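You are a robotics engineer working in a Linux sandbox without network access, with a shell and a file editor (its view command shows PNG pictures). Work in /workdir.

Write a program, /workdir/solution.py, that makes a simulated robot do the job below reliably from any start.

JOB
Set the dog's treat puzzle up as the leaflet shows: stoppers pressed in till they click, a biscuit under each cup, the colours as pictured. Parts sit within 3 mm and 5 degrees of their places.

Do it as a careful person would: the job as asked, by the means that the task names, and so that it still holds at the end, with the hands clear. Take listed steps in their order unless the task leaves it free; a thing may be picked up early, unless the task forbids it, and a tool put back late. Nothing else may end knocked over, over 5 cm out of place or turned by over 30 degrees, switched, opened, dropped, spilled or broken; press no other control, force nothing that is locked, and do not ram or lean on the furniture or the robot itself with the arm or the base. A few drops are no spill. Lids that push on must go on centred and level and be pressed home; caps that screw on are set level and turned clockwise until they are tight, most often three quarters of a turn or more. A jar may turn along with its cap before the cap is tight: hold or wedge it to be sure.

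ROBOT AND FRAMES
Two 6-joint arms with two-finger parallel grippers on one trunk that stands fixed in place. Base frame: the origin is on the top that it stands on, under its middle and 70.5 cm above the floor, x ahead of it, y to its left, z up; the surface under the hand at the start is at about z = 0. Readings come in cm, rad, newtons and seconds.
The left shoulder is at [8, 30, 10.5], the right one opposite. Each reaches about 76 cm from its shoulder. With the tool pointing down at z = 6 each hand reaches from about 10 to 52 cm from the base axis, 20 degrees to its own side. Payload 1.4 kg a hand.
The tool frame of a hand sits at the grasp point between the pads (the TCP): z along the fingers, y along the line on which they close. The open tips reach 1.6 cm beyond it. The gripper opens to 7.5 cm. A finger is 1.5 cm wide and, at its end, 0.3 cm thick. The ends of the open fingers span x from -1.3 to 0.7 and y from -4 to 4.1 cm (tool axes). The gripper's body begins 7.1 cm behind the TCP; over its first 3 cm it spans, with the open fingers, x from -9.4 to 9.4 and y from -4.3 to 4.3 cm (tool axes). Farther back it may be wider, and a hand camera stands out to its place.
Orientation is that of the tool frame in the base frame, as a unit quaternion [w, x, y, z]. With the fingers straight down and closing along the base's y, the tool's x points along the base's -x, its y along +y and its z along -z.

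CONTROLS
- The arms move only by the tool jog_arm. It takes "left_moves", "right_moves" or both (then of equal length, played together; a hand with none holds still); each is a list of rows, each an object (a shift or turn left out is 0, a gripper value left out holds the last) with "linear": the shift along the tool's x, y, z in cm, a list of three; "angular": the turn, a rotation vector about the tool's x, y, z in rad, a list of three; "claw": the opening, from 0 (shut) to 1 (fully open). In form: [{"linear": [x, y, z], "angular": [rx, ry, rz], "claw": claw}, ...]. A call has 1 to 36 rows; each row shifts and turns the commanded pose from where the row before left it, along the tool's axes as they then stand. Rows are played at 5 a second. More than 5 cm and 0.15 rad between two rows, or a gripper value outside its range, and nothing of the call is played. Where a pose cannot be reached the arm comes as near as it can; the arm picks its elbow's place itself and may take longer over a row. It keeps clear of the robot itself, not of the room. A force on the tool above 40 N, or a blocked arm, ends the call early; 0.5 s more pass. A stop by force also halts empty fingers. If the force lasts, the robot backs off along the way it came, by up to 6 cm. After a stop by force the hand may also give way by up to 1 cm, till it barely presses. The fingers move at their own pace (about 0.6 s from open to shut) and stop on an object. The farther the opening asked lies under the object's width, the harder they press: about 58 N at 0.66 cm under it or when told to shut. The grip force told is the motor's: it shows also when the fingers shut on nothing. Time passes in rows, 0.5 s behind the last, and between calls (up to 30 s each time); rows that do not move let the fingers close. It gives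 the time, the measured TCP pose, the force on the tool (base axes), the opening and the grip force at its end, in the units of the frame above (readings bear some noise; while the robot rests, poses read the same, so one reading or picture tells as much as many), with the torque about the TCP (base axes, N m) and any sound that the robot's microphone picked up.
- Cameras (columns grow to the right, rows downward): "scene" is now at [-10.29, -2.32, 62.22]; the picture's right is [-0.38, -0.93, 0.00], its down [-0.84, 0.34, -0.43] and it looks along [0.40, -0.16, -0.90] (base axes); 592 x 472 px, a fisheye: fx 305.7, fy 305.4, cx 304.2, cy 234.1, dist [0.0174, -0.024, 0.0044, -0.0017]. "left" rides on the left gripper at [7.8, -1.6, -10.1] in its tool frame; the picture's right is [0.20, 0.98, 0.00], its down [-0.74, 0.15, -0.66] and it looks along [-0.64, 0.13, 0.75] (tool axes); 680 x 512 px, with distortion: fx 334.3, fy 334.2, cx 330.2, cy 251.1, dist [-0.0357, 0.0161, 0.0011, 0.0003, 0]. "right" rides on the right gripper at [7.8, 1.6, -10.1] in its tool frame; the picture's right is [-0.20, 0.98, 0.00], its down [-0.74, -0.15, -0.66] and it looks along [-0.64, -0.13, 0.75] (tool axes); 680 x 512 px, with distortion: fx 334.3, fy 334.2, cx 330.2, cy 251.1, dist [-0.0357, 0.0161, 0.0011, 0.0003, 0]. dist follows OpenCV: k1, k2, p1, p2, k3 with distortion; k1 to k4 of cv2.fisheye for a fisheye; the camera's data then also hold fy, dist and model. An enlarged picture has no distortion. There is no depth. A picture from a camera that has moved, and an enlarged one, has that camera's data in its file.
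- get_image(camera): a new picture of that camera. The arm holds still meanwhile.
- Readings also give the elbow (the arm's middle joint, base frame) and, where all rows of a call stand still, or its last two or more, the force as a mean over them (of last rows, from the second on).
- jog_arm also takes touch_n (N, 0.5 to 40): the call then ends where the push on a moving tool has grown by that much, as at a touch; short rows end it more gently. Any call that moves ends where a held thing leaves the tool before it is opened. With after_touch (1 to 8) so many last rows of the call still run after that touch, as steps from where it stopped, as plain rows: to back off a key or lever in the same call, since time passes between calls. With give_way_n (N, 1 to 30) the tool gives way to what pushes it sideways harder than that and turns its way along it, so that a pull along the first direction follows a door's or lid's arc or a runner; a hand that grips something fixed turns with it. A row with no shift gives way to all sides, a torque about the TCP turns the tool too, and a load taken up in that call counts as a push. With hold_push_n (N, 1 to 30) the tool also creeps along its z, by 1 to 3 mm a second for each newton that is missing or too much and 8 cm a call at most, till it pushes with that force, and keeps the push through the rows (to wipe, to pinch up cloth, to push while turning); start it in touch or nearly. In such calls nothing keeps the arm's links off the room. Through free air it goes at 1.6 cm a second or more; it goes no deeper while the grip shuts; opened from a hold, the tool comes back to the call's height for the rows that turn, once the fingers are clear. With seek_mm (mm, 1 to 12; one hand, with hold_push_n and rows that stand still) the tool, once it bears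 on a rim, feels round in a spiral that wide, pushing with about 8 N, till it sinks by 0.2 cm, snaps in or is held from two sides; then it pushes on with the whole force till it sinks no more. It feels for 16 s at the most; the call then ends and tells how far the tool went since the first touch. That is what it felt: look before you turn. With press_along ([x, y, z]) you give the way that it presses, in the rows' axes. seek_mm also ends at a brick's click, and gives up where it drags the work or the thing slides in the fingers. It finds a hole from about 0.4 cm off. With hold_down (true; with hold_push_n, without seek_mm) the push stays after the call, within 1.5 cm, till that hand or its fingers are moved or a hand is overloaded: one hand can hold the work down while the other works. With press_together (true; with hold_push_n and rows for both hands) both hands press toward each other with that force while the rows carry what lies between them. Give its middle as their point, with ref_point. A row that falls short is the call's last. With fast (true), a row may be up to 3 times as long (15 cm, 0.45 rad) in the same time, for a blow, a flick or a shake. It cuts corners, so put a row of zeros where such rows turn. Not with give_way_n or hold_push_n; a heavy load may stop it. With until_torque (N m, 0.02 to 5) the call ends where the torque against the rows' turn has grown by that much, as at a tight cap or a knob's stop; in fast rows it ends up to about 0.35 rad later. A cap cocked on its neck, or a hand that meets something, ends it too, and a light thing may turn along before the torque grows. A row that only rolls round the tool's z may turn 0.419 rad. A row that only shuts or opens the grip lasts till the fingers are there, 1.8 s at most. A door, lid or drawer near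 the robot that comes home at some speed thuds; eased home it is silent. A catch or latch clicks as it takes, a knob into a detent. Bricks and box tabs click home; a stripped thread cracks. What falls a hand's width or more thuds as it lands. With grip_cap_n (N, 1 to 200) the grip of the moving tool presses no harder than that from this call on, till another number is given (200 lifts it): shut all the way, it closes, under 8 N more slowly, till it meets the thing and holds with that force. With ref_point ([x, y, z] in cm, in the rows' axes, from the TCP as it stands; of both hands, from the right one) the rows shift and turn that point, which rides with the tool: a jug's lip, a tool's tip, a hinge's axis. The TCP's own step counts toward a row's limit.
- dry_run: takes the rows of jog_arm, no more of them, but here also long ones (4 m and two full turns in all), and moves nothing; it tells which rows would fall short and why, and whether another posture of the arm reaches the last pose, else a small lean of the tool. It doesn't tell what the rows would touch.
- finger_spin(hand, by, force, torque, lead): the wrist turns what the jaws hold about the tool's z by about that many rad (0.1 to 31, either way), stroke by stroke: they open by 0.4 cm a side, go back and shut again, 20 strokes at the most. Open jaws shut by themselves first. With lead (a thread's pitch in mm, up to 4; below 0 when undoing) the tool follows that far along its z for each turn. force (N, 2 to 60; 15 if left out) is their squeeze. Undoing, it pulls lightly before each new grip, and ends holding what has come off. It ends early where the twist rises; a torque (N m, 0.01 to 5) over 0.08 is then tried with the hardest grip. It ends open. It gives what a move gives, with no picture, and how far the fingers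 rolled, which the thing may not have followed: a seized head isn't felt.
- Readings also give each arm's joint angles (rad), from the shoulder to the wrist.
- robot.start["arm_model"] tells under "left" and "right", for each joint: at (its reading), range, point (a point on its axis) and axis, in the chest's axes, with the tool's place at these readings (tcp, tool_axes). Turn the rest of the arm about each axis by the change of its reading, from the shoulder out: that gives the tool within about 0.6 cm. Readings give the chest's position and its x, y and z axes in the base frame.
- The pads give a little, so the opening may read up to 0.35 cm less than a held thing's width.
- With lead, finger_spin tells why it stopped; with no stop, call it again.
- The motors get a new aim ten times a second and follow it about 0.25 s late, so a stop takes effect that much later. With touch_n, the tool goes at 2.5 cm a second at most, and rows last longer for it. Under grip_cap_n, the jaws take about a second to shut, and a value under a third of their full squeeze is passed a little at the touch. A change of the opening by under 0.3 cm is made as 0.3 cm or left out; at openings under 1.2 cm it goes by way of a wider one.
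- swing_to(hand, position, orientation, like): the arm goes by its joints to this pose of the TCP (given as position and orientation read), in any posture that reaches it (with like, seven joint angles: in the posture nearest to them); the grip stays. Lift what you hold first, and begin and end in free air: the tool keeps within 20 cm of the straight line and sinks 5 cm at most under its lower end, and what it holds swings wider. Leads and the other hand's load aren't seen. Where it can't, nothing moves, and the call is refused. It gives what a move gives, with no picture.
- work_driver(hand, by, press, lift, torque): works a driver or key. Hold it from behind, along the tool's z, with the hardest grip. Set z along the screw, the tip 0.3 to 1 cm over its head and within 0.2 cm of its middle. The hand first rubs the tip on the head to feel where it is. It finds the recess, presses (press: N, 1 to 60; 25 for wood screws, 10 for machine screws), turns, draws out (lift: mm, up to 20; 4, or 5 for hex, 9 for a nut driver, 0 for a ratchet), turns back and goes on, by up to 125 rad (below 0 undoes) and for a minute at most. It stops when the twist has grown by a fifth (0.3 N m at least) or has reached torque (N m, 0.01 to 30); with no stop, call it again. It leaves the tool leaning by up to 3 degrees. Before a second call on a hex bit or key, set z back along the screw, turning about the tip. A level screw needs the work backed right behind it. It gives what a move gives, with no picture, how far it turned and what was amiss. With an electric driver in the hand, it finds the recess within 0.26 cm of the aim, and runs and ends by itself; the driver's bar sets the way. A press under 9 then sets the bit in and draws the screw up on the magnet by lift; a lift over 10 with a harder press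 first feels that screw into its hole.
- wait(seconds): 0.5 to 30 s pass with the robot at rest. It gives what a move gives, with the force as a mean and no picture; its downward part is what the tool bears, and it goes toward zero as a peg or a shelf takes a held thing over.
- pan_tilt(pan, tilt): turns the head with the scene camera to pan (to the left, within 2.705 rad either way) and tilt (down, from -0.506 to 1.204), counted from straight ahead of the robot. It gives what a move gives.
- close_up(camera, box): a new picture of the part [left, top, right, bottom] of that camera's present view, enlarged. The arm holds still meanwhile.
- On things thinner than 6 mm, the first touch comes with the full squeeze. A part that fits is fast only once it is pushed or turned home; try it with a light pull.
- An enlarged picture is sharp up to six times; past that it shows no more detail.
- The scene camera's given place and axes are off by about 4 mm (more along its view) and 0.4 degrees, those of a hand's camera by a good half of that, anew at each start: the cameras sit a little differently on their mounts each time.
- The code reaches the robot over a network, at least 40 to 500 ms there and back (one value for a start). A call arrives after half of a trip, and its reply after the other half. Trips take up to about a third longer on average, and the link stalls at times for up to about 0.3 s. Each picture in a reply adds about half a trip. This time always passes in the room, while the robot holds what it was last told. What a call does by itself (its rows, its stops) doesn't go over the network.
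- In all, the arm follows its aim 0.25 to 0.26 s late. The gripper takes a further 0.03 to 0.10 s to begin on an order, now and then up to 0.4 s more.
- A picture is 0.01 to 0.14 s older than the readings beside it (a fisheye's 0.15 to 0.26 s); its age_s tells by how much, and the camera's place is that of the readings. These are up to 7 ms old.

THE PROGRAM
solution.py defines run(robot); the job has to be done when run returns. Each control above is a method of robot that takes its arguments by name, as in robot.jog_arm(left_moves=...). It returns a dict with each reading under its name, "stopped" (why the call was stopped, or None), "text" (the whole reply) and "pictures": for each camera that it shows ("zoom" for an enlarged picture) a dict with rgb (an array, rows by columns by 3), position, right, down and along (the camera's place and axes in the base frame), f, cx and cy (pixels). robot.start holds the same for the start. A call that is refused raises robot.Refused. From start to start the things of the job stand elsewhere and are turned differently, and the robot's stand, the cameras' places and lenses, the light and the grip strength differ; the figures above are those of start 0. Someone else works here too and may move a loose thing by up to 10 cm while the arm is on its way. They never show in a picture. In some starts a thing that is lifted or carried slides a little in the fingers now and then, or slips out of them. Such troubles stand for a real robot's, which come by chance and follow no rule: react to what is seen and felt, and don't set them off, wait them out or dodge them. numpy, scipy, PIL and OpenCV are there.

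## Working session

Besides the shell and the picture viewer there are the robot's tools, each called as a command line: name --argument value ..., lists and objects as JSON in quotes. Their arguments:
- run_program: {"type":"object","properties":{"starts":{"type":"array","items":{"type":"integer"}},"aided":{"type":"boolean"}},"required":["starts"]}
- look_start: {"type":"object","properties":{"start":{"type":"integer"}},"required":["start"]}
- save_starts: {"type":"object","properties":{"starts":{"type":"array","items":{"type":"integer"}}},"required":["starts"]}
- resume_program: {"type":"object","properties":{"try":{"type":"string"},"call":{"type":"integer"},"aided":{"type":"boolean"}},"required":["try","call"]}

Start 0 reads:
time_s: 0.0
left_position: [39.76, 29.63, 12.35]
left_orientation: [-0.006, 0.001, 1.0, -0.002]
left_ft_force: [0.2, 0.6, 0.8]
left_moment: [0.01, 0.04, 0.01]
left_finger_gap: 7.5
left_gripper_force: 0.1
left_joint angles: [0.007, 0.442, 0.0, 1.29, 1.421, 1.566, 0.007]
left_elbow: [19.3, 29.9, 34.4]
right_position: [39.67, -29.68, 12.42]
right_orientation: [-0.01, -0.002, 1.0, 0.003]
right_ft_force: [-0.8, -0.2, 0.4]
right_moment: [-0.02, 0.0, -0.02]
right_finger_gap: 7.5
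right_gripper_force: 0.0
right_joint angles: [0.007, 0.447, 0.0, 1.283, 1.431, 1.566, 0.003]
right_elbow: [19.41, -29.9, 34.31]
chest position: [-0.01, -0.01, 10.49]
chest axes: [[1.0, 0.0, 0.0], [0.0, 1.0, 0.0], [0.0, 0.0, 1.0]]
head pan, tilt: [-0.386, 1.129]
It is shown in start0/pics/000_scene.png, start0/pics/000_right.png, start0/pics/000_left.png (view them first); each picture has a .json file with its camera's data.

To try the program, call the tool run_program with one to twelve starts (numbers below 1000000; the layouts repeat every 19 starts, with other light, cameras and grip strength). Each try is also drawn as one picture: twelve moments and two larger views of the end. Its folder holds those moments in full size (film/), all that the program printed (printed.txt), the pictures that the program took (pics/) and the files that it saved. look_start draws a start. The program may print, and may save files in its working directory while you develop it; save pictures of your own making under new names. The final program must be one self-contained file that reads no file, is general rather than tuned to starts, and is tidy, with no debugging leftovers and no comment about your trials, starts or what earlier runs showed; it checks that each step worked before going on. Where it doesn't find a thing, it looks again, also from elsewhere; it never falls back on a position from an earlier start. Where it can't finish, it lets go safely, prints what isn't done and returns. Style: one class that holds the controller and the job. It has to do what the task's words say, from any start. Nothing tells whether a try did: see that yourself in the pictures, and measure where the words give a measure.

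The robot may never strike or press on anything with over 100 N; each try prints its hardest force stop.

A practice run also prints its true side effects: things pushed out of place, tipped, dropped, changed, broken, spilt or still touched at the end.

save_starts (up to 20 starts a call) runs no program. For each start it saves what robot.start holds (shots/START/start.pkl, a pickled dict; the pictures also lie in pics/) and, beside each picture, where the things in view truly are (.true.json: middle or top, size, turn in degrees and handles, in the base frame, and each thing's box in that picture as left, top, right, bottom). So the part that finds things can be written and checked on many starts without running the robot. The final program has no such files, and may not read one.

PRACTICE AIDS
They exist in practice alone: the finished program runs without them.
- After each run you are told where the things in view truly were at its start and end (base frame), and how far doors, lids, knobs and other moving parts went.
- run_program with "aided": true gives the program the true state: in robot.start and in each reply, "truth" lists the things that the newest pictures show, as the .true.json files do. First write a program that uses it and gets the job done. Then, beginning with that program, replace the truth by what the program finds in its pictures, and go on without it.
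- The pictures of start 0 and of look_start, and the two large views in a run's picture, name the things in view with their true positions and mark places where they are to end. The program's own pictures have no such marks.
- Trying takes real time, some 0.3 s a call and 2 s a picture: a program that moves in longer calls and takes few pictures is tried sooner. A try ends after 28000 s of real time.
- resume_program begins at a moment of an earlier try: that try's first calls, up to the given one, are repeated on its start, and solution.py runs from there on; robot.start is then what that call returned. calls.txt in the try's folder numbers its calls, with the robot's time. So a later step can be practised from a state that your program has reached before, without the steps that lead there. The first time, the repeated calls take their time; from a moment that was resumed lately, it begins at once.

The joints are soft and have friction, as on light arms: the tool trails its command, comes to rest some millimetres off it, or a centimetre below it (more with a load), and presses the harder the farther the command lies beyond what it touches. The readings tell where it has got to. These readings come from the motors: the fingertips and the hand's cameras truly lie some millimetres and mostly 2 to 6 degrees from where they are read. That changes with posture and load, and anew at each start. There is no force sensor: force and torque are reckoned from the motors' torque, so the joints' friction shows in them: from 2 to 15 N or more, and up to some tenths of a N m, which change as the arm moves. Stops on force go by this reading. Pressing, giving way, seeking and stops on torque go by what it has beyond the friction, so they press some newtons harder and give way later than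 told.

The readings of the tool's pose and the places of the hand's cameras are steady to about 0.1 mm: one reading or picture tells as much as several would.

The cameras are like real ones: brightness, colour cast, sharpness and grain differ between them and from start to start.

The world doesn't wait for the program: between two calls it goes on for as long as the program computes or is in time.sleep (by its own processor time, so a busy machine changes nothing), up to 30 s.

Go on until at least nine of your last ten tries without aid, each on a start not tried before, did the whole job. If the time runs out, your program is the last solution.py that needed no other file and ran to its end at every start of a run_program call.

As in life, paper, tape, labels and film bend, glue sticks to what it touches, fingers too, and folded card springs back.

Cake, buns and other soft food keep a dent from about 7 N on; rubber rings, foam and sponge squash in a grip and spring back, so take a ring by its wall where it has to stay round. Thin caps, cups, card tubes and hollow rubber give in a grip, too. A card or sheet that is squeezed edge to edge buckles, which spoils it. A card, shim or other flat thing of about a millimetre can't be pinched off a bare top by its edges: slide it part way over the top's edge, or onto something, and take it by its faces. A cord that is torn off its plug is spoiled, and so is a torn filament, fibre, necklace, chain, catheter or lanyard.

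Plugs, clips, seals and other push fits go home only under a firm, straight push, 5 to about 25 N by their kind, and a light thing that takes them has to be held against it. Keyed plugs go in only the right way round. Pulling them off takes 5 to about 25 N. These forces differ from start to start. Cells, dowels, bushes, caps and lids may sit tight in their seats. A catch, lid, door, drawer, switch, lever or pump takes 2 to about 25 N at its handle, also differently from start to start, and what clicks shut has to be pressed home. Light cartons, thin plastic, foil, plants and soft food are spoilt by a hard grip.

```bash
cd /workdir; ls -laR . | head -50; cat start0/pics/*.json; nproc; free -g; python3 -c "import cv2, scipy, numpy; print(cv2.__version__, scipy.__version__, numpy.__version__)"
```

```text
.:
total 16
drwxr-xr-x  4 agent agent 4096 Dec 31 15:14 .
drwxr-xr-x 22 root  root  4096 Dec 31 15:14 ..
drwxr-xr-x  2 agent agent 4096 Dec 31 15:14 pics
drwxr-xr-x  3 agent agent 4096 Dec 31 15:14 start0

./pics:
total 8
drwxr-xr-x 2 agent agent 4096 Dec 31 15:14 .
drwxr-xr-x 4 agent agent 4096 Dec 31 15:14 ..

./start0:
total 12
drwxr-xr-x 3 agent agent 4096 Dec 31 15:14 .
drwxr-xr-x 4 agent agent 4096 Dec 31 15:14 ..
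drwxr-xr-x 2 agent agent 4096 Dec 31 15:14 pics

./start0/pics:
total 1432
drwxr-xr-x 2 agent agent   4096 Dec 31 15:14 .
drwxr-xr-x 3 agent agent   4096 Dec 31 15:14 ..
-rw-r--r-- 1 agent agent    270 Jan  1  1970 000_left.json
-rw-r--r-- 1 agent agent 487305 Jan  1  1970 000_left.png
-rw-r--r-- 1 agent agent    272 Jan  1  1970 000_right.json
-rw-r--r-- 1 agent agent 482240 Jan  1  1970 000_right.png
-rw-r--r-- 1 agent agent    273 Jan  1  1970 000_scene.json
-rw-r--r-- 1 agent agent 472963 Jan  1  1970 000_scene.png
{"position": [32.07, 28.1, 22.5], "right": [-0.2008, 0.9796, -0.0032], "down": [0.747, 0.1553, 0.6465], "along": [0.6338, 0.1275, -0.763], "f": 334.3, "cx": 330.2, "cy": 251.1, "fy": 334.2, "dist": [-0.0357, 0.0161, 0.0011, 0.0003, 0], "model": "radial", "age_s": 0.029}{"position": [32.01, -28.15, 22.65], "right": [0.2, 0.9798, -0.0004], "down": [0.752, -0.1533, 0.6411], "along": [0.6281, -0.1286, -0.7675], "f": 334.3, "cx": 330.2, "cy": 251.1, "fy": 334.2, "dist": [-0.0357, 0.0161, 0.0011, 0.0003, 0], "model": "radial", "age_s": 0.025}{"position": [-10.29, -2.32, 62.22], "right": [-0.3767, -0.9263, 0.0], "down": [-0.8376, 0.3406, -0.4272], "along": [0.3958, -0.1609, -0.9041], "f": 305.7, "cx": 304.2, "cy": 234.1, "fy": 305.4, "dist": [0.0174, -0.024, 0.0044, -0.0017], "model": "fisheye", "age_s": 0.156}2
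               total        used        free      shared  buff/cache   available
Mem:               3           0           3           0           0           3
Swap:              0           0           0
4.12.0 1.16.1 2.3.5
```

View /workdir/start0/pics/000_scene.png

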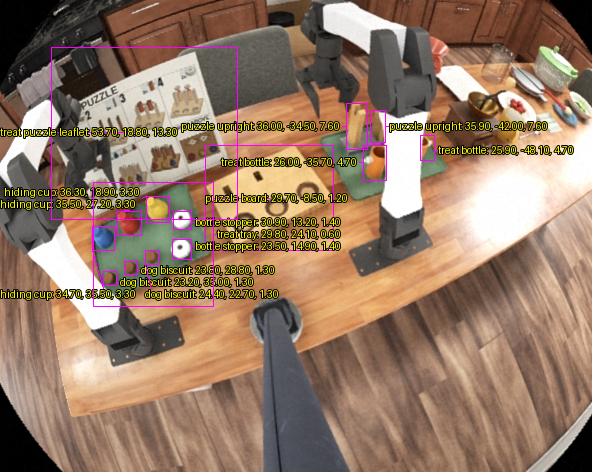

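View /workdir/start0/pics/000_right.png

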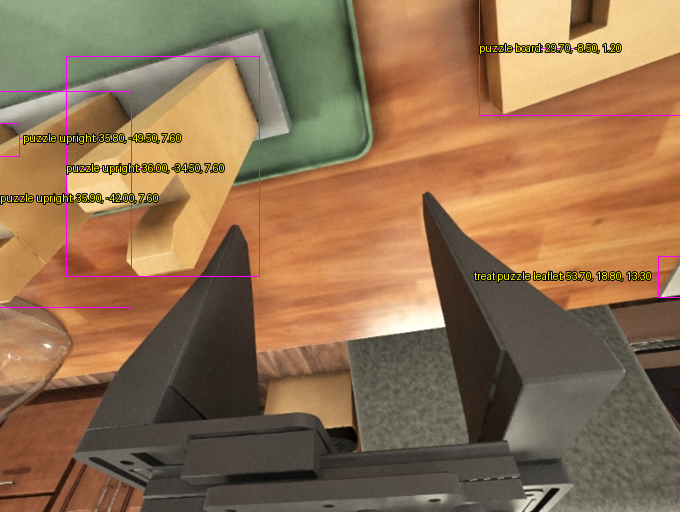

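View /workdir/start0/pics/000_left.png

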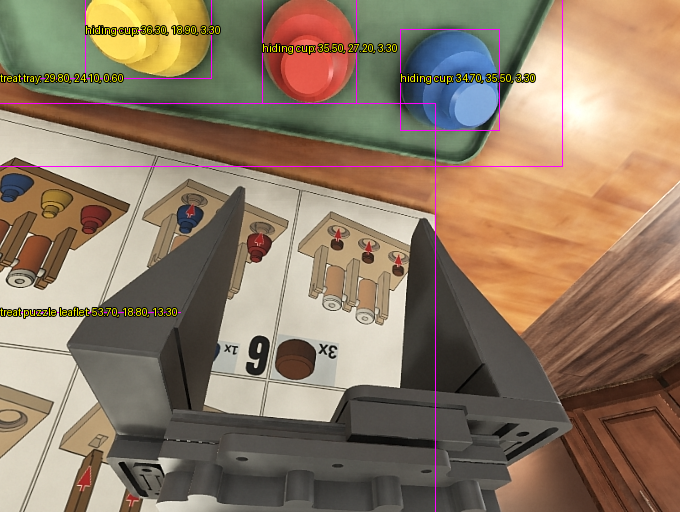

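save_starts --starts '[0,1,2,3,4,5,6,7,8,9,10,11,12,13,14,15,16,17,18]'

```text
shots/0: start.pkl, pics/000_scene.true.json, pics/000_right.true.json, pics/000_left.true.json
shots/1: start.pkl, pics/000_scene.true.json, pics/000_right.true.json, pics/000_left.true.json
shots/2: start.pkl, pics/000_scene.true.json, pics/000_right.true.json, pics/000_left.true.json
shots/3: start.pkl, pics/000_scene.true.json, pics/000_right.true.json, pics/000_left.true.json
shots/4: start.pkl, pics/000_scene.true.json, pics/000_right.true.json, pics/000_left.true.json
shots/5: start.pkl, pics/000_scene.true.json, pics/000_right.true.json, pics/000_left.true.json
shots/6: start.pkl, pics/000_scene.true.json, pics/000_right.true.json, pics/000_left.true.json
shots/7: start.pkl, pics/000_scene.true.json, pics/000_right.true.json, pics/000_left.true.json
shots/8: start.pkl, pics/000_scene.true.json, pics/000_right.true.json, pics/000_left.true.json
shots/9: start.pkl, pics/000_scene.true.json, pics/000_right.true.json, pics/000_left.true.json
shots/10: start.pkl, pics/000_scene.true.json, pics/000_right.true.json, pics/000_left.true.json
shots/11: start.pkl, pics/000_scene.true.json, pics/000_right.true.json, pics/000_left.true.json
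shots/12: start.pkl, pics/000_scene.true.json, pics/000_right.true.json, pics/000_left.true.json
shots/13: start.pkl, pics/000_scene.true.json, pics/000_right.true.json, pics/000_left.true.json
shots/14: start.pkl, pics/000_scene.true.json, pics/000_right.true.json, pics/000_left.true.json
shots/15: start.pkl, pics/000_scene.true.json, pics/000_right.true.json, pics/000_left.true.json
shots/16: start.pkl, pics/000_scene.true.json, pics/000_right.true.json, pics/000_left.true.json
shots/17: start.pkl, pics/000_scene.true.json, pics/000_right.true.json, pics/000_left.true.json
shots/18: start.pkl, pics/000_scene.true.json, pics/000_right.true.json, pics/000_left.true.json
```

look_start --start 1

```text
time_s: 0.0
left_position: [39.57, 29.62, 12.55]
left_orientation: [-0.01, 0.001, 1.0, -0.003]
left_ft_force: [0.0, -0.6, 0.6]
left_moment: [0.0, 0.0, 0.01]
left_finger_gap: 7.49
left_gripper_force: 0.0
left_joint angles: [0.007, 0.443, 0.0, 1.285, 1.435, 1.566, 0.007]
left_elbow: [19.31, 29.9, 34.4]
right_position: [39.96, -30.03, 12.7]
right_orientation: [-0.009, 0.003, 1.0, -0.003]
right_ft_force: [0.4, 1.1, 0.7]
right_moment: [-0.03, 0.03, -0.01]
right_finger_gap: 7.49
right_gripper_force: 0.1
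right_joint angles: [0.0, 0.459, 0.0, 1.255, 1.447, 1.576, 0.007]
right_elbow: [19.71, -30.01, 34.22]
chest position: [-0.02, -0.01, 10.51]
chest axes: [[1.0, 0.0, 0.0], [0.0, 1.0, 0.0], [0.0, 0.0, 1.0]]
head pan, tilt: [-0.312, 0.724]
pictures: runs/002_start1/pics/000_scene.png, runs/002_start1/pics/000_right.png, runs/002_start1/pics/000_left.png
```

```bash
cd /workdir; ls shots/0 shots/0/pics; cat shots/0/pics/000_scene.true.json; echo; python3 -c "
import pickle
d=pickle.load(open('shots/0/start.pkl','rb'))
for k,v in d.items():
    if k=='pictures':
        for c,p in v.items(): print(c,{a:(b if a!='rgb' else b.shape) for a,b in p.items()})
    else: print(k,':',v)
"
```

```text
shots/0:
pics
start.pkl

shots/0/pics:
000_left.json
000_left.png
000_left.true.json
000_right.json
000_right.png
000_right.true.json
000_scene.json
000_scene.png
000_scene.true.json
{"time_s": 0.0, "things": [{"name": "puzzle board", "centre": [29.7, -8.5, 1.2], "size": [25.0, 18.4, 2.4], "yaw": -82.0, "tilt": 0, "foot_top_z": [0.0, 2.4], "box": [205, 145, 333, 250]}, {"name": "puzzle upright", "centre": [36.0, -34.5, 7.6], "size": [1.6, 4.0, 14.2], "yaw": -91.0, "tilt": 0, "foot_top_z": [0.5, 14.7], "box": [346, 103, 367, 149]}, {"name": "puzzle upright", "centre": [35.9, -42.0, 7.6], "size": [1.6, 4.0, 14.2], "yaw": -91.0, "tilt": 0, "foot_top_z": [0.5, 14.7], "box": [370, 110, 385, 142]}, {"name": "puzzle upright", "centre": [35.8, -49.5, 7.6], "size": [1.6, 4.0, 14.2], "yaw": -91.0, "tilt": 0, "foot_top_z": [0.5, 14.7]}, {"name": "treat bottle", "centre": [26.0, -35.7, 4.7], "size": [8.0, 4.2, 8.5], "yaw": -91.0, "tilt": 0, "foot_top_z": [0.4, 8.9], "box": [363, 145, 386, 180]}, {"name": "treat bottle", "centre": [25.9, -48.1, 4.7], "size": [8.0, 4.2, 8.5], "yaw": -91.0, "tilt": 0,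 "foot_top_z": [0.4, 8.9], "box": [420, 135, 434, 160]}, {"name": "dog biscuit", "centre": [23.2, 35.0, 1.3], "size": [2.9, 2.9, 1.8], "yaw": -84.0, "tilt": 0, "foot_top_z": [0.4, 2.2], "box": [103, 271, 116, 285]}, {"name": "hiding cup", "centre": [35.5, 27.2, 3.3], "size": [5.2, 5.2, 5.7], "yaw": -84.0, "tilt": 0, "foot_top_z": [0.4, 6.1], "box": [117, 211, 141, 235]}, {"name": "dog biscuit", "centre": [23.8, 28.8, 1.3], "size": [2.9, 2.9, 1.8], "yaw": -84.0, "tilt": 0, "foot_top_z": [0.4, 2.2], "box": [124, 261, 137, 274]}, {"name": "hiding cup", "centre": [36.3, 18.9, 3.3], "size": [5.2, 5.2, 5.7], "yaw": -84.0, "tilt": 0, "foot_top_z": [0.4, 6.1], "box": [146, 196, 169, 222]}, {"name": "dog biscuit", "centre": [24.4, 22.7, 1.3], "size": [2.9, 2.9, 1.8], "yaw": -84.0, "tilt": 0, "foot_top_z": [0.4, 2.2], "box": [145, 250, 158, 264]}, {"name": "hiding cup", "centre": [34.7, 35.5, 3.3], "size": [5.2, 5.2, 5.7], "yaw": -84.0, "tilt": 0, "foot_top_z": [0.4, 6.1], "box": [92, 226, 114, 250]}, {"name": "bottle stopper", "centre": [23.5, 14.9, 1.4], "size": [4.3, 4.3, 2.0], "yaw": -84.0, "tilt": 0, "foot_top_z": [0.4, 2.4], "box": [172, 239, 191, 259]}, {"name": "bottle stopper", "centre": [30.9, 13.2, 1.4], "size": [4.3, 4.3, 2.0], "yaw": -84.0, "tilt": 0, "foot_top_z": [0.4, 2.4], "box": [173, 211, 191, 229]}, {"name": "treat tray", "centre": [29.8, 24.1, 0.6], "size": [30.0, 22.0, 1.2], "yaw": -84.0, "tilt": 0, "foot_top_z": [0.0, 1.2], "box": [93, 182, 213, 306]}, {"name": "treat puzzle leaflet", "centre": [53.7, 18.8, 13.3], "size": [42.0, 19.3, 26.5], "yaw": -90.0, "tilt": 0, "foot_top_z": [0.0, 26.5], "box": [51, 47, 237, 219]}]}
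stopped : None
text : time_s: 0.0
left_position: [39.76, 29.63, 12.35]
left_orientation: [-0.006, 0.001, 1.0, -0.002]
left_ft_force: [0.2, 0.6, 0.8]
left_moment: [0.01, 0.04, 0.01]
left_finger_gap: 7.5
left_gripper_force: 0.1
left_joint angles: [0.007, 0.442, 0.0, 1.29, 1.421, 1.566, 0.007]
left_elbow: [19.3, 29.9, 34.4]
right_position: [39.67, -29.68, 12.42]
right_orientation: [-0.01, -0.002, 1.0, 0.003]
right_ft_force: [-0.8, -0.2, 0.4]
right_moment: [-0.02, 0.0, -0.02]
right_finger_gap: 7.5
right_gripper_force: 0.0
right_joint angles: [0.007, 0.447, 0.0, 1.283, 1.431, 1.566, 0.003]
right_elbow: [19.41, -29.9, 34.31]
chest position: [-0.01, -0.01, 10.49]
chest axes: [[1.0, 0.0, 0.0], [0.0, 1.0, 0.0], [0.0, 0.0, 1.0]]
head pan, tilt: [-0.386, 1.129]
time_s : 0.0
left_position : [39.76, 29.63, 12.35]
left_orientation : [-0.006, 0.001, 1.0, -0.002]
left_ft_force : [0.2, 0.6, 0.8]
left_moment : [0.01, 0.04, 0.01]
left_finger_gap : 7.5
left_gripper_force : 0.1
left_joint angles : [0.007, 0.442, 0.0, 1.29, 1.421, 1.566, 0.007]
left_elbow : [19.3, 29.9, 34.4]
right_position : [39.67, -29.68, 12.42]
right_orientation : [-0.01, -0.002, 1.0, 0.003]
right_ft_force : [-0.8, -0.2, 0.4]
right_moment : [-0.02, 0.0, -0.02]
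right_finger_gap : 7.5
right_gripper_force : 0.0
right_joint angles : [0.007, 0.447, 0.0, 1.283, 1.431, 1.566, 0.003]
right_elbow : [19.41, -29.9, 34.31]
chest position : [-0.01, -0.01, 10.49]
chest axes : [[1.0, 0.0, 0.0], [0.0, 1.0, 0.0], [0.0, 0.0, 1.0]]
head pan, tilt : [-0.386, 1.129]
scene {'position': array([-10.29,  -2.32,  62.22]), 'right': array([-0.3767, -0.9263,  0.    ]), 'down': array([-0.8376,  0.3406, -0.4272]), 'along': array([ 0.3958, -0.1609, -0.9041]), 'f': 305.7, 'cx': 304.2, 'cy': 234.1, 'fy': 305.4, 'dist': array([ 0.0174, -0.024 ,  0.0044, -0.0017]), 'model': 'fisheye', 'age_s': 0.156, 'rgb': (472, 592, 3)}
right {'position': array([ 32.01, -28.15,  22.65]), 'right': array([ 2.000e-01,  9.798e-01, -4.000e-04]), 'down': array([ 0.752 , -0.1533,  0.6411]), 'along': array([ 0.6281, -0.1286, -0.7675]), 'f': 334.3, 'cx': 330.2, 'cy': 251.1, 'fy': 334.2, 'dist': array([-0.0357,  0.0161,  0.0011,  0.0003,  0.    ]), 'model': 'radial', 'age_s': 0.025, 'rgb': (512, 680, 3)}
left {'position': array([32.07, 28.1 , 22.5 ]), 'right': array([-0.2008,  0.9796, -0.0032]), 'down': array([0.747 , 0.1553, 0.6465]), 'along': array([ 0.6338,  0.1275, -0.763 ]), 'f': 334.3, 'cx': 330.2, 'cy': 251.1, 'fy': 334.2, 'dist': array([-0.0357,  0.0161,  0.0011,  0.0003,  0.    ]), 'model': 'radial', 'age_s': 0.029, 'rgb': (512, 680, 3)}
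arm_model : {'left': {'at': [0.00768, 0.44227, 0.0, 1.29032, 1.42122, 1.56556, 0.00628], 'range': [[-2.58309, 3.01942], [-1.53589, 2.05949], [0.0, 0.0], [0.03491, 3.05433], [-1.53589, 1.53589], [0.03491, 3.10669], [-2.05949, 2.05949]], 'point': [[6.0, 30.0, -4.09], [8.0, 29.98, 0.0], [8.0, 29.98, 0.0], [19.3, 29.9, 23.86], [44.45, 29.7, 25.84], [48.3, 29.67, 18.39], [44.31, 29.69, 14.91]], 'axis': [[0.0, 0.0, -1.0], [0.0077, 1.0, 0.0], [0.0, 0.0, 0.0], [0.0077, 1.0, 0.0], [0.0077, 1.0, 0.0], [0.9999, -0.0077, -0.0122], [0.0122, 0.0051, 0.9999]], 'slides': [False, False, False, False, False, False, False], 'tcp': [39.75, 29.63, 1.86], 'tool_axes': [[-0.9999, 0.0015, 0.0122], [0.0014, 1.0, -0.0051], [-0.0122, -0.0051, -0.9999]]}, 'right': {'at': [0.00698, 0.44698, 0.0, 1.28282, 1.43152, 1.56608, 0.00332], 'range': [[-2.58309, 3.01942], [-1.53589, 2.05949], [0.0, 0.0], [0.03491, 3.05433], [-1.53589, 1.53589], [0.03491, 3.10669], [-2.05949, 2.05949]], 'point': [[6.0, -30.0, -4.09], [8.0, -29.98, 0.0], [8.0, -29.98, 0.0], [19.41, -29.9, 23.81], [44.55, -29.73, 25.85], [48.35, -29.71, 18.37], [44.33, -29.72, 14.92]], 'axis': [[0.0, 0.0, 1.0], [-0.0069, 1.0, 0.0], [0.0, 0.0, 0.0], [-0.0069, 1.0, 0.0], [-0.0069, 1.0, 0.0], [-0.9998, -0.0069, 0.0199], [-0.0199, 0.0046, -0.9998]], 'slides': [False, False, False, False, False, False, False], 'tcp': [39.67, -29.67, 1.91], 'tool_axes': [[-0.9998, -0.0036, 0.0199], [-0.0035, 1.0, 0.0046], [-0.0199, 0.0046, -0.9998]]}}
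```

View /workdir/runs/002_start1/pics/000_scene.png

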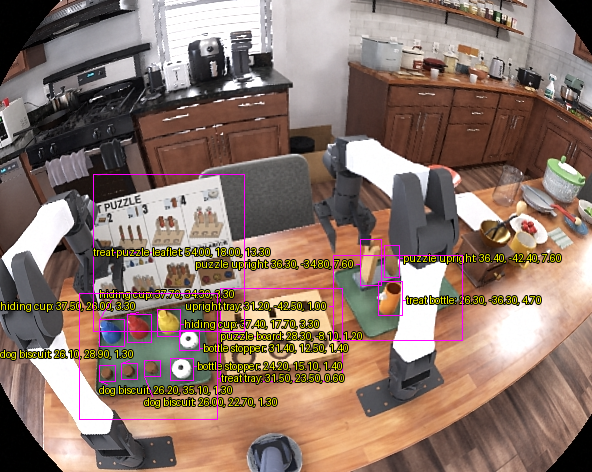

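```bash
cd /workdir; mkdir -p tmp; python3 -c "
import pickle,numpy as np,json
from PIL import Image
ims=[pickle.load(open(f'shots/{i}/start.pkl','rb'))['pictures']['scene']['rgb'] for i in range(19)]
for k in range(2):
    s=ims[k*9:k*9+9]
    Image.fromarray(np.vstack([np.hstack(s[r*3:r*3+3]) for r in range(3)])).save(f'tmp/m{k}.png')
for i in range(19):
    d=pickle.load(open(f'shots/{i}/start.pkl','rb'))
    print('==',i,d['head pan, tilt'],d['pictures']['scene']['position'], d['pictures']['scene']['f'],d['pictures']['left']['f'])
    T={}
    for c in ['scene','left','right']:
        for t in json.load(open(f'shots/{i}/pics/000_{c}.true.json'))['things']:
            T[(t['name'],tuple(t['centre']))]=t
    by={}
    for (n,c),t in sorted(T.items()):
        by.setdefault(n,[]).append(t)
    for n,ts in by.items():
        print('  ',n,ts[0]['size'],[(t['centre'][:2],t['yaw']) for t in ts])
" > tmp/layouts.txt; head -80 tmp/layouts.txt
```

```text
== 0 [-0.386, 1.129] [-10.29  -2.32  62.22] 305.7 334.3
   bottle stopper [4.3, 4.3, 2.0] [([23.5, 14.9], -84.0), ([30.9, 13.2], -84.0)]
   dog biscuit [2.9, 2.9, 1.8] [([23.2, 35.0], -84.0), ([23.8, 28.8], -84.0), ([24.4, 22.7], -84.0)]
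   hiding cup [5.2, 5.2, 5.7] [([34.7, 35.5], -84.0), ([35.5, 27.2], -84.0), ([36.3, 18.9], -84.0)]
   puzzle board [25.0, 18.4, 2.4] [([29.7, -8.5], -82.0)]
   puzzle upright [1.6, 4.0, 14.2] [([35.8, -49.5], -91.0), ([35.9, -42.0], -91.0), ([36.0, -34.5], -91.0)]
   treat bottle [8.0, 4.2, 8.5] [([25.9, -48.1], -91.0), ([26.0, -35.7], -91.0)]
   treat puzzle leaflet [42.0, 19.3, 26.5] [([53.7, 18.8], -90.0)]
   treat tray [30.0, 22.0, 1.2] [([29.8, 24.1], -84.0)]
== 1 [-0.312, 0.724] [-7.92 -2.6  65.23] 305.7 334.3
   bottle stopper [4.3, 4.3, 2.0] [([24.2, 15.1], -91.0), ([31.4, 12.5], -91.0)]
   dog biscuit [2.9, 2.9, 1.8] [([26.0, 22.7], -91.0), ([26.1, 28.9], -91.0), ([26.2, 35.1], -91.0)]
   hiding cup [5.2, 5.2, 5.7] [([37.4, 17.7], -91.0), ([37.5, 26.0], -91.0), ([37.7, 34.3], -91.0)]
   puzzle board [25.0, 18.4, 2.4] [([28.3, -8.1], -94.0)]
   puzzle upright [1.6, 4.0, 14.2] [([36.3, -34.8], -88.0), ([36.4, -42.4], -89.0), ([36.6, -49.9], -89.0)]
   treat bottle [8.0, 4.2, 8.5] [([26.3, -36.3], -89.0)]
   treat puzzle leaflet [42.0, 19.3, 26.5] [([54.0, 18.0], -90.0)]
   treat tray [30.0, 22.0, 1.2] [([31.5, 23.5], -91.0)]
   upright tray [30.0, 22.0, 2.0] [([31.2, -42.5], -89.0)]
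== 2 [-0.375, 1.119] [-10.2   -2.29  62.29] 305.7 334.3
   bottle stopper [4.3, 4.3, 2.0] [([23.5, 9.1], -87.0), ([30.9, 7.1], -87.0)]
   dog biscuit [2.9, 2.9, 1.8] [([24.0, 29.2], -87.0), ([24.4, 23.0], -87.0), ([24.8, 16.8], -87.0)]
   hiding cup [5.2, 5.2, 5.7] [([35.5, 29.2], -87.0), ([36.0, 20.9], -87.0), ([36.5, 12.6], -87.0)]
   puzzle board [25.0, 18.4, 2.4] [([28.3, -14.4], -90.0)]
   puzzle upright [1.6, 4.0, 14.2] [([35.9, -56.1], -91.0), ([36.0, -48.6], -91.0), ([36.1, -41.1], -91.0)]
   treat bottle [8.0, 4.2, 8.5] [([25.9, -54.7], -91.0), ([26.1, -42.3], -91.0)]
   treat tray [30.0, 22.0, 1.2] [([30.2, 18.1], -87.0)]
   upright tray [30.0, 22.0, 2.0] [([30.8, -48.5], -91.0)]
== 3 [0.105, 1.031] [-9.21  0.71 62.85] 305.7 334.3
   bottle stopper [4.3, 4.3, 2.0] [([22.0, 15.1], -93.0), ([29.1, 12.3], -93.0)]
   dog biscuit [2.9, 2.9, 1.8] [([24.1, 22.6], -93.0), ([24.4, 28.8], -93.0), ([24.7, 35.0], -93.0)]
   hiding cup [5.2, 5.2, 5.7] [([35.3, 17.2], -93.0), ([35.7, 25.5], -93.0), ([36.1, 33.8], -93.0)]
   puzzle board [25.0, 18.4, 2.4] [([30.3, -8.6], -89.0)]
   puzzle upright [1.6, 4.0, 14.2] [([36.9, -47.7], -90.0), ([36.9, -40.2], -90.0), ([36.9, -32.7], -90.0)]
   treat bottle [8.0, 4.2, 8.5] [([26.9, -46.4], -90.0), ([26.9, -34.0], -90.0)]
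   treat tray [30.0, 22.0, 1.2] [([29.6, 23.3], -93.0)]
   upright tray [30.0, 22.0, 2.0] [([31.7, -40.2], -90.0)]
== 4 [-0.389, 0.974] [-9.34 -2.73 63.26] 305.7 334.3
   bottle stopper [4.3, 4.3, 2.0] [([23.2, 20.8], -93.0), ([30.2, 17.9], -93.0)]
   dog biscuit [2.9, 2.9, 1.8] [([25.2, 28.3], -93.0), ([25.5, 34.5], -93.0), ([25.8, 40.7], -93.0)]
   hiding cup [5.2, 5.2, 5.7] [([36.5, 22.9], -93.0), ([36.8, 31.2], -93.0), ([37.2, 39.5], -93.0)]
   puzzle board [25.0, 18.4, 2.4] [([30.2, -5.7], -92.0)]
   puzzle upright [1.6, 4.0, 14.2] [([35.7, -43.7], -93.0), ([36.1, -36.2], -93.0), ([36.5, -28.7], -93.0)]
   treat bottle [8.0, 4.2, 8.5] [([26.4, -29.4], -93.0)]
   treat puzzle leaflet [42.0, 19.3, 26.5] [([54.0, 23.0], -90.0)]
   treat tray [30.0, 22.0, 1.2] [([30.7, 28.9], -93.0)]
   upright tray [30.0, 22.0, 2.0] [([30.9, -35.9], -93.0)]
== 5 [-0.318, 0.761] [-8.09 -2.59 64.92] 305.7 334.3
   bottle stopper [4.3, 4.3, 2.0] [([23.1, 16.5], -83.0), ([30.5, 14.9], -83.0)]
   dog biscuit [2.9, 2.9, 1.8] [([22.5, 36.6], -83.0), ([23.2, 30.5], -83.0), ([23.9, 24.3], -83.0)]
   hiding cup [5.2, 5.2, 5.7] [([34.0, 37.2], -83.0), ([35.0, 29.0], -83.0), ([35.9, 20.7], -83.0)]
   puzzle board [25.0, 18.4, 2.4] [([30.8, -10.2], -92.0)]
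   puzzle upright [1.6, 4.0, 14.2] [([36.0, -34.5], -88.0), ([36.2, -42.0], -88.0), ([36.4, -49.5], -88.0)]
   treat bottle [8.0, 4.2, 8.5] [([26.0, -36.0], -88.0), ([26.4, -48.5], -88.0)]
   treat puzzle leaflet [42.0, 19.3, 26.5] [([54.0, 18.0], -90.0)]
   treat tray [30.0, 22.0, 1.2] [([29.3, 25.8], -83.0)]
== 6 [-0.353, 1.187] [-10.63  -1.98  61.87] 305.7 334.3
   bottle stopper [4.3, 4.3, 2.0] [([22.9, 16.4], -86.0), ([30.3, 14.4], -86.0)]
   dog biscuit [2.9, 2.9, 1.8] [([23.3, 36.5], -86.0), ([23.7, 30.3], -86.0), ([24.1, 24.1], -86.0)]
   hiding cup [5.2, 5.2, 5.7] [([34.9, 36.5], -86.0), ([35.4, 28.2], -86.0), ([35.9, 19.9], -86.0)]
   puzzle board [25.0, 18.4, 2.4] [([28.8, -9.2], -88.0)]
   puzzle upright [1.6, 4.0, 14.2] [([36.9, -47.7], -90.0), ([36.9, -40.2], -90.0), ([36.9, -32.7], -91.0)]
   treat bottle [8.0, 4.2, 8.5] [([26.9, -46.4], -90.0), ([26.9, -34.0], -90.0)]
   treat puzzle leaflet [42.0, 19.3, 26.5] [([54.0, 20.0], -90.0)]
   treat tray [30.0, 22.0, 1.2] [([29.6, 25.3], -86.0)]
== 7 [0.04, 0.686] [-7.37  0.34 65.55] 305.7 334.3
   bottle stopper [4.3, 4.3, 2.0] [([23.7, 11.3], -90.0), ([30.9, 8.8], -90.0)]
   dog biscuit [2.9, 2.9, 1.8] [([25.4, 18.9], -90.0), ([25.5, 25.1], -90.0), ([25.5, 31.3], -90.0)]
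   hiding cup [5.2, 5.2, 5.7] [([36.9, 14.0], -90.0), ([37.0, 22.3], -90.0), ([37.0, 30.6], -90.0)]
   puzzle board [25.0, 18.4, 2.4] [([30.3, -13.0], -94.0)]
   puzzle upright [1.6, 4.0, 14.2] [([36.4, -52.8], -91.0), ([36.6, -45.3], -91.0), ([36.7, -37.8], -91.0)]
   treat bottle [8.0, 4.2, 8.5] [([26.4, -51.3], -91.0), ([26.7, -38.9], -91.0)]
   treat tray [30.0, 22.0, 1.2] [([31.0, 19.8], -90.0)]
   upright tray [30.0, 22.0, 2.0] [([31.4, -45.2], -91.0)]
== 8 [-0.105, 1.201] [-10.4   -0.59  61.8 ] 305.7 334.3
   bottle stopper [4.3, 4.3, 2.0] [([23.3, 15.9], -87.0), ([30.6, 13.8], -87.0)]
   dog biscuit [2.9, 2.9, 1.8] [([23.8, 36.0], -87.0), ([24.2, 29.8], -87.0), ([24.5, 23.6], -87.0)]
   hiding cup [5.2, 5.2, 5.7] [([35.4, 35.9], -87.0), ([35.8, 27.6], -87.0), ([36.3, 19.3], -87.0)]
   puzzle board [25.0, 18.4, 2.4] [([30.8, -9.7], -89.0)]
   puzzle upright [1.6, 4.0, 14.2] [([35.6, -33.3], -87.0), ([35.9, -40.8], -87.0), ([36.3, -48.3], -87.0)]
```

View /workdir/tmp/m0.png

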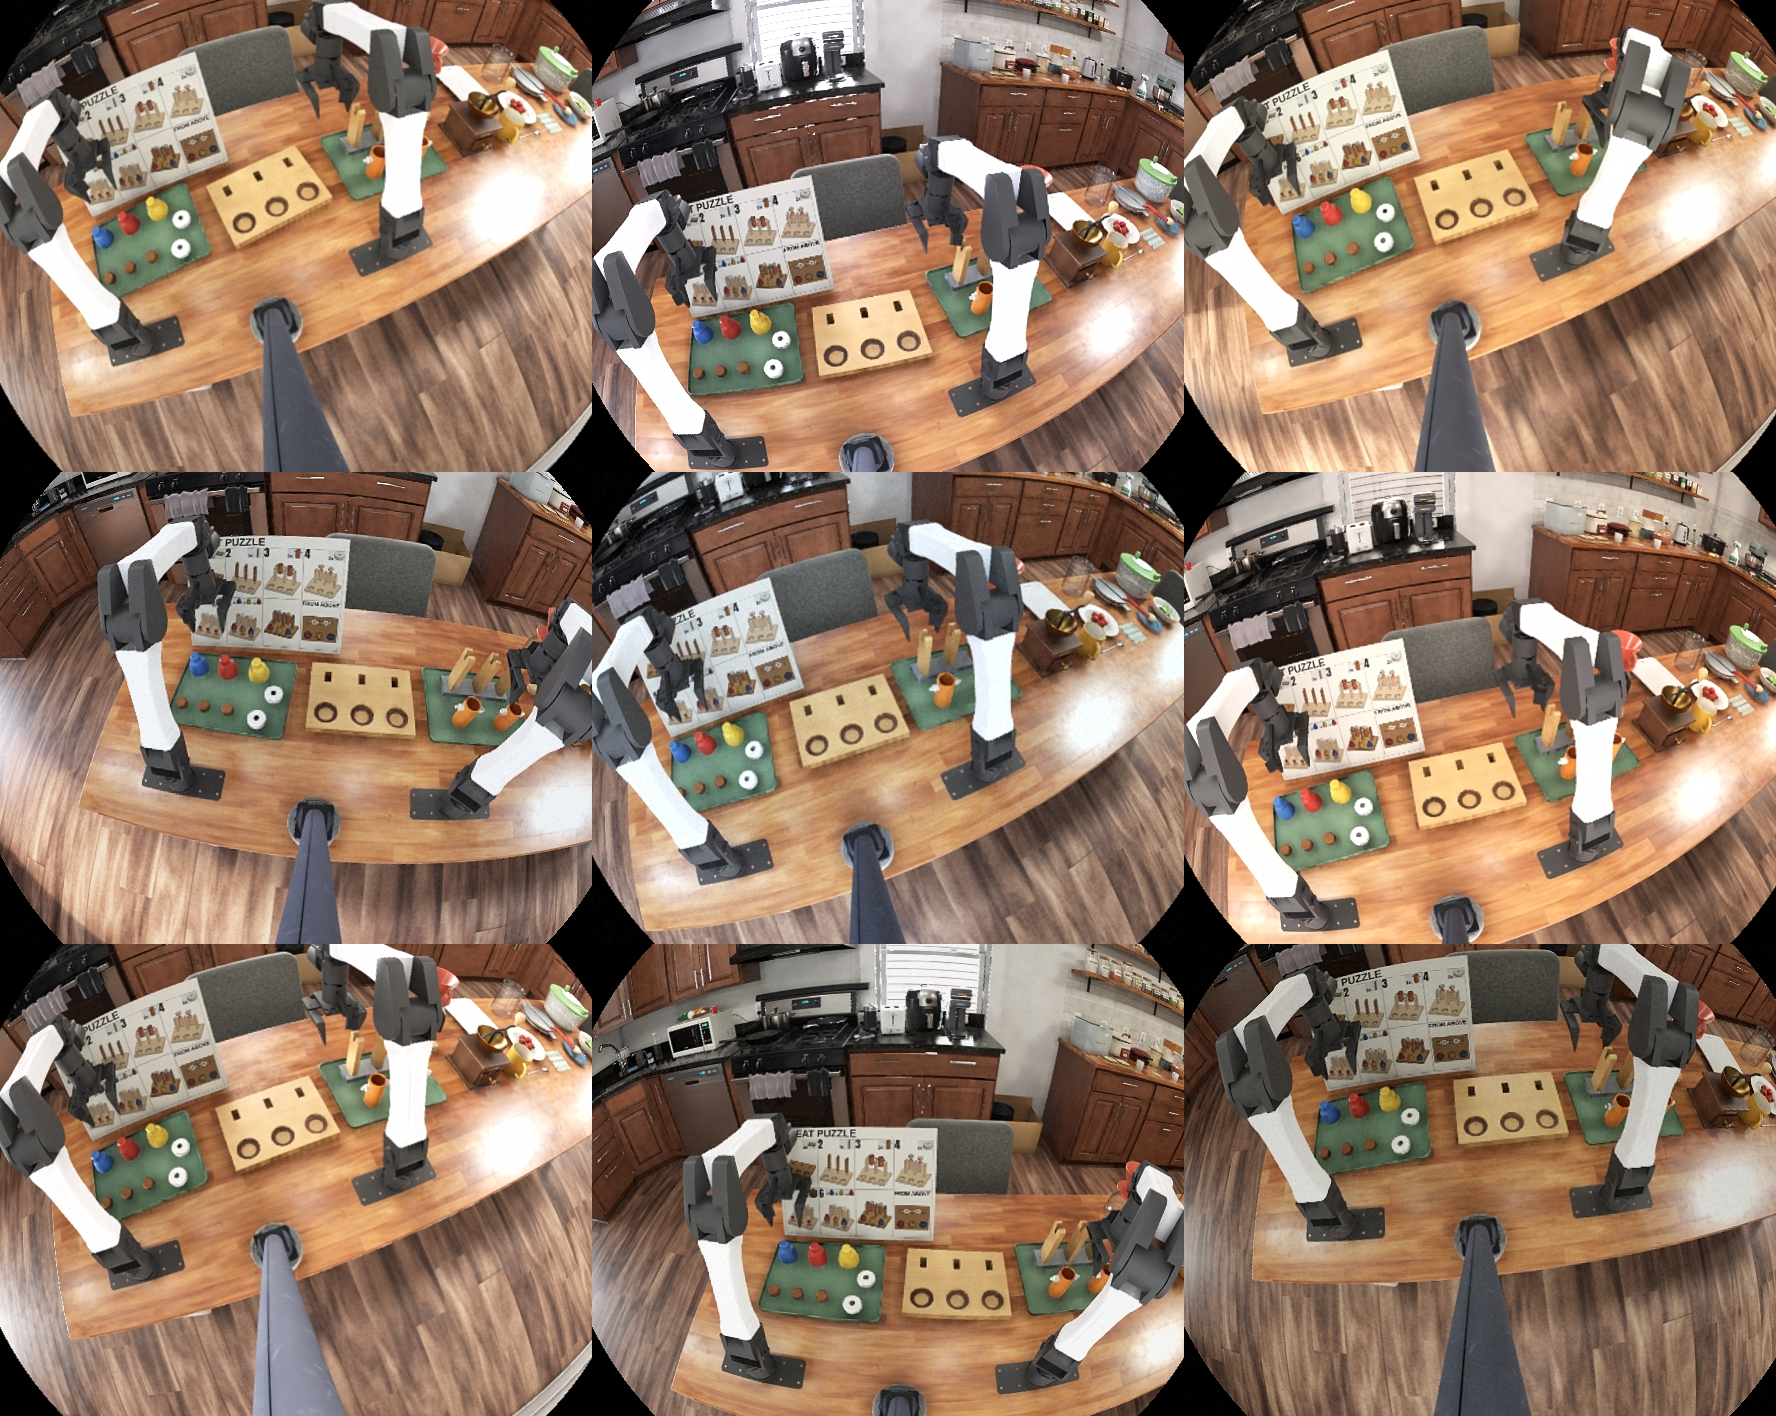

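```bash
cd /workdir; grep -E "==|board|leaflet|tray" tmp/layouts.txt | cut -c1-120; python3 -c "
import pickle
for i in range(19):
    d=pickle.load(open(f'shots/{i}/start.pkl','rb'))
    print(i,d['left_position'],d['left_orientation'],d['right_position'],d['right_orientation'])
"
```

```text
== 0 [-0.386, 1.129] [-10.29  -2.32  62.22] 305.7 334.3
   puzzle board [25.0, 18.4, 2.4] [([29.7, -8.5], -82.0)]
   treat puzzle leaflet [42.0, 19.3, 26.5] [([53.7, 18.8], -90.0)]
   treat tray [30.0, 22.0, 1.2] [([29.8, 24.1], -84.0)]
== 1 [-0.312, 0.724] [-7.92 -2.6  65.23] 305.7 334.3
   puzzle board [25.0, 18.4, 2.4] [([28.3, -8.1], -94.0)]
   treat puzzle leaflet [42.0, 19.3, 26.5] [([54.0, 18.0], -90.0)]
   treat tray [30.0, 22.0, 1.2] [([31.5, 23.5], -91.0)]
   upright tray [30.0, 22.0, 2.0] [([31.2, -42.5], -89.0)]
== 2 [-0.375, 1.119] [-10.2   -2.29  62.29] 305.7 334.3
   puzzle board [25.0, 18.4, 2.4] [([28.3, -14.4], -90.0)]
   treat tray [30.0, 22.0, 1.2] [([30.2, 18.1], -87.0)]
   upright tray [30.0, 22.0, 2.0] [([30.8, -48.5], -91.0)]
== 3 [0.105, 1.031] [-9.21  0.71 62.85] 305.7 334.3
   puzzle board [25.0, 18.4, 2.4] [([30.3, -8.6], -89.0)]
   treat tray [30.0, 22.0, 1.2] [([29.6, 23.3], -93.0)]
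   upright tray [30.0, 22.0, 2.0] [([31.7, -40.2], -90.0)]
== 4 [-0.389, 0.974] [-9.34 -2.73 63.26] 305.7 334.3
   puzzle board [25.0, 18.4, 2.4] [([30.2, -5.7], -92.0)]
   treat puzzle leaflet [42.0, 19.3, 26.5] [([54.0, 23.0], -90.0)]
   treat tray [30.0, 22.0, 1.2] [([30.7, 28.9], -93.0)]
   upright tray [30.0, 22.0, 2.0] [([30.9, -35.9], -93.0)]
== 5 [-0.318, 0.761] [-8.09 -2.59 64.92] 305.7 334.3
   puzzle board [25.0, 18.4, 2.4] [([30.8, -10.2], -92.0)]
   treat puzzle leaflet [42.0, 19.3, 26.5] [([54.0, 18.0], -90.0)]
   treat tray [30.0, 22.0, 1.2] [([29.3, 25.8], -83.0)]
== 6 [-0.353, 1.187] [-10.63  -1.98  61.87] 305.7 334.3
   puzzle board [25.0, 18.4, 2.4] [([28.8, -9.2], -88.0)]
   treat puzzle leaflet [42.0, 19.3, 26.5] [([54.0, 20.0], -90.0)]
   treat tray [30.0, 22.0, 1.2] [([29.6, 25.3], -86.0)]
== 7 [0.04, 0.686] [-7.37  0.34 65.55] 305.7 334.3
   puzzle board [25.0, 18.4, 2.4] [([30.3, -13.0], -94.0)]
   treat tray [30.0, 22.0, 1.2] [([31.0, 19.8], -90.0)]
   upright tray [30.0, 22.0, 2.0] [([31.4, -45.2], -91.0)]
== 8 [-0.105, 1.201] [-10.4   -0.59  61.8 ] 305.7 334.3
   puzzle board [25.0, 18.4, 2.4] [([30.8, -9.7], -89.0)]
   treat tray [30.0, 22.0, 1.2] [([30.0, 24.8], -87.0)]
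   upright tray [30.0, 22.0, 2.0] [([30.7, -41.1], -87.0)]
== 9 [-0.426, 1.168] [-10.65  -2.42  61.98] 305.7 334.3
   puzzle board [25.0, 18.4, 2.4] [([30.4, -9.1], -89.0)]
   treat tray [30.0, 22.0, 1.2] [([30.9, 23.3], -90.0)]
   upright tray [30.0, 22.0, 2.0] [([31.7, -40.2], -90.0)]
== 10 [-0.147, 1.091] [-9.64 -0.94 62.47] 305.7 334.3
   puzzle board [25.0, 18.4, 2.4] [([30.5, -9.6], -91.0)]
   treat tray [30.0, 22.0, 1.2] [([31.7, 22.2], -90.0)]
   upright tray [30.0, 22.0, 2.0] [([31.7, -40.2], -90.0)]
== 11 [-0.051, 1.047] [-9.28 -0.34 62.74] 305.7 334.3
   puzzle board [25.0, 18.4, 2.4] [([29.4, -10.2], -86.0)]
   treat tray [30.0, 22.0, 1.2] [([30.5, 24.4], -93.0)]
   upright tray [30.0, 22.0, 2.0] [([30.6, -40.5], -91.0)]
== 12 [-0.25, 1.201] [-10.54  -1.39  61.8 ] 305.7 334.3
   puzzle board [25.0, 18.4, 2.4] [([31.2, -7.9], -91.0)]
   treat puzzle leaflet [42.0, 19.3, 26.5] [([54.0, 18.0], -90.0)]
   treat tray [30.0, 22.0, 1.2] [([29.7, 23.5], -92.0)]
== 13 [0.154, 0.749] [-7.71  1.28 65.01] 305.7 334.3
   puzzle board [25.0, 18.4, 2.4] [([29.4, -9.0], -81.0)]
   treat tray [30.0, 22.0, 1.2] [([30.7, 26.1], -87.0)]
   upright tray [30.0, 22.0, 2.0] [([31.7, -40.2], -90.0)]
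== 14 [0.106, 1.201] [-10.4   0.6  61.8] 305.7 334.3
   puzzle board [25.0, 18.4, 2.4] [([28.8, -9.4], -87.0)]
   treat puzzle leaflet [42.0, 19.3, 26.5] [([54.0, 18.0], -90.0)]
   treat tray [30.0, 22.0, 1.2] [([30.3, 22.3], -90.0)]
== 15 [-0.099, 1.159] [-10.09  -0.59  62.04] 305.7 334.3
   puzzle board [25.0, 18.4, 2.4] [([31.5, -10.5], -91.0)]
   treat puzzle leaflet [42.0, 19.3, 26.5] [([54.0, 18.0], -90.0)]
   treat tray [30.0, 22.0, 1.2] [([31.0, 24.4], -92.0)]
   upright tray [30.0, 22.0, 2.0] [([30.5, -41.2], -87.0)]
== 16 [-0.377, 0.866] [-8.73 -2.87 64.08] 305.7 334.3
   puzzle board [25.0, 18.4, 2.4] [([29.6, -13.5], -87.0)]
   treat tray [30.0, 22.0, 1.2] [([30.1, 18.3], -93.0)]
   upright tray [30.0, 22.0, 2.0] [([30.9, -44.8], -87.0)]
== 17 [-0.255, 0.951] [-8.9  -1.85 63.42] 305.7 334.3
   puzzle board [25.0, 18.4, 2.4] [([22.7, -3.2], -98.0)]
   treat puzzle leaflet [42.0, 19.3, 26.5] [([49.0, 23.0], -90.0)]
   treat tray [30.0, 22.0, 1.2] [([24.9, 28.2], -93.0)]
   upright tray [30.0, 22.0, 2.0] [([26.7, -35.2], -90.0)]
== 18 [-0.339, 0.707] [-7.93 -2.85 65.37] 305.7 334.3
   puzzle board [25.0, 18.4, 2.4] [([29.9, -7.8], -85.0)]
   treat puzzle leaflet [42.0, 19.3, 26.5] [([54.0, 18.0], -90.0)]
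   treat tray [30.0, 22.0, 1.2] [([30.1, 24.2], -85.0)]
   upright tray [30.0, 22.0, 2.0] [([30.6, -40.4], -91.0)]
0 [39.76, 29.63, 12.35] [-0.006, 0.001, 1.0, -0.002] [39.67, -29.68, 12.42] [-0.01, -0.002, 1.0, 0.003]
1 [39.57, 29.62, 12.55] [-0.01, 0.001, 1.0, -0.003] [39.96, -30.03, 12.7] [-0.009, 0.003, 1.0, -0.003]
2 [39.55, 29.71, 10.93] [-0.01, -0.001, 1.0, -0.002] [22.82, -50.18, 13.17] [-0.003, -0.003, 1.0, -0.002]
3 [39.7, 29.67, 12.58] [-0.006, 0.001, 1.0, -0.002] [26.85, -46.83, 12.53] [0.001, 0.001, 1.0, 0.001]
4 [39.73, 29.67, 11.76] [-0.006, 0.0, 1.0, -0.002] [39.62, -29.68, 12.29] [-0.012, 0.001, 1.0, 0.003]
5 [39.25, 29.63, 11.98] [-0.016, 0.0, 1.0, -0.002] [39.77, -29.7, 12.37] [-0.009, -0.001, 1.0, 0.002]
6 [39.73, 29.67, 12.17] [-0.006, 0.001, 1.0, -0.003] [39.71, -29.69, 12.49] [-0.008, 0.001, 1.0, 0.003]
7 [39.81, 29.67, 11.26] [-0.005, 0.0, 1.0, -0.003] [24.18, -49.06, 12.19] [0.004, 0.002, 1.0, -0.002]
8 [39.58, 29.67, 11.78] [-0.009, 0.0, 1.0, -0.002] [39.76, -30.12, 12.27] [-0.011, 0.005, 1.0, -0.003]
9 [39.78, 29.65, 12.22] [-0.005, 0.001, 1.0, -0.003] [26.68, -46.98, 12.63] [0.003, 0.001, 1.0, 0.0]
10 [39.31, 29.67, 12.17] [-0.015, 0.0, 1.0, -0.002] [39.87, -29.71, 12.56] [-0.005, -0.004, 1.0, 0.003]
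11 [39.7, 29.7, 12.56] [-0.008, 0.0, 1.0, -0.002] [26.23, -46.74, 12.72] [-0.003, 0.003, 1.0, 0.0]
12 [39.76, 29.69, 11.95] [-0.005, -0.001, 1.0, -0.002] [39.65, -29.65, 12.48] [-0.01, -0.001, 1.0, 0.002]
13 [39.81, 29.67, 11.56] [-0.005, 0.0, 1.0, -0.003] [39.82, -29.96, 12.62] [-0.004, 0.0, 1.0, 0.003]
14 [39.68, 29.65, 12.36] [-0.006, 0.0, 1.0, -0.003] [39.67, -29.72, 12.44] [-0.01, -0.004, 1.0, 0.002]
15 [39.71, 29.66, 12.34] [-0.006, 0.0, 1.0, -0.002] [39.34, -29.84, 12.6] [-0.016, 0.003, 1.0, -0.003]
16 [39.83, 29.67, 11.68] [-0.004, 0.0, 1.0, -0.003] [23.89, -49.83, 11.97] [-0.001, 0.001, 1.0, -0.003]
17 [39.7, 29.64, 12.67] [-0.005, 0.001, 1.0, -0.003] [39.8, -29.68, 12.11] [-0.011, 0.0, 1.0, 0.002]
18 [39.68, 29.67, 12.53] [-0.007, 0.0, 1.0, -0.002] [39.72, -30.12, 12.32] [-0.011, 0.005, 1.0, -0.003]
```

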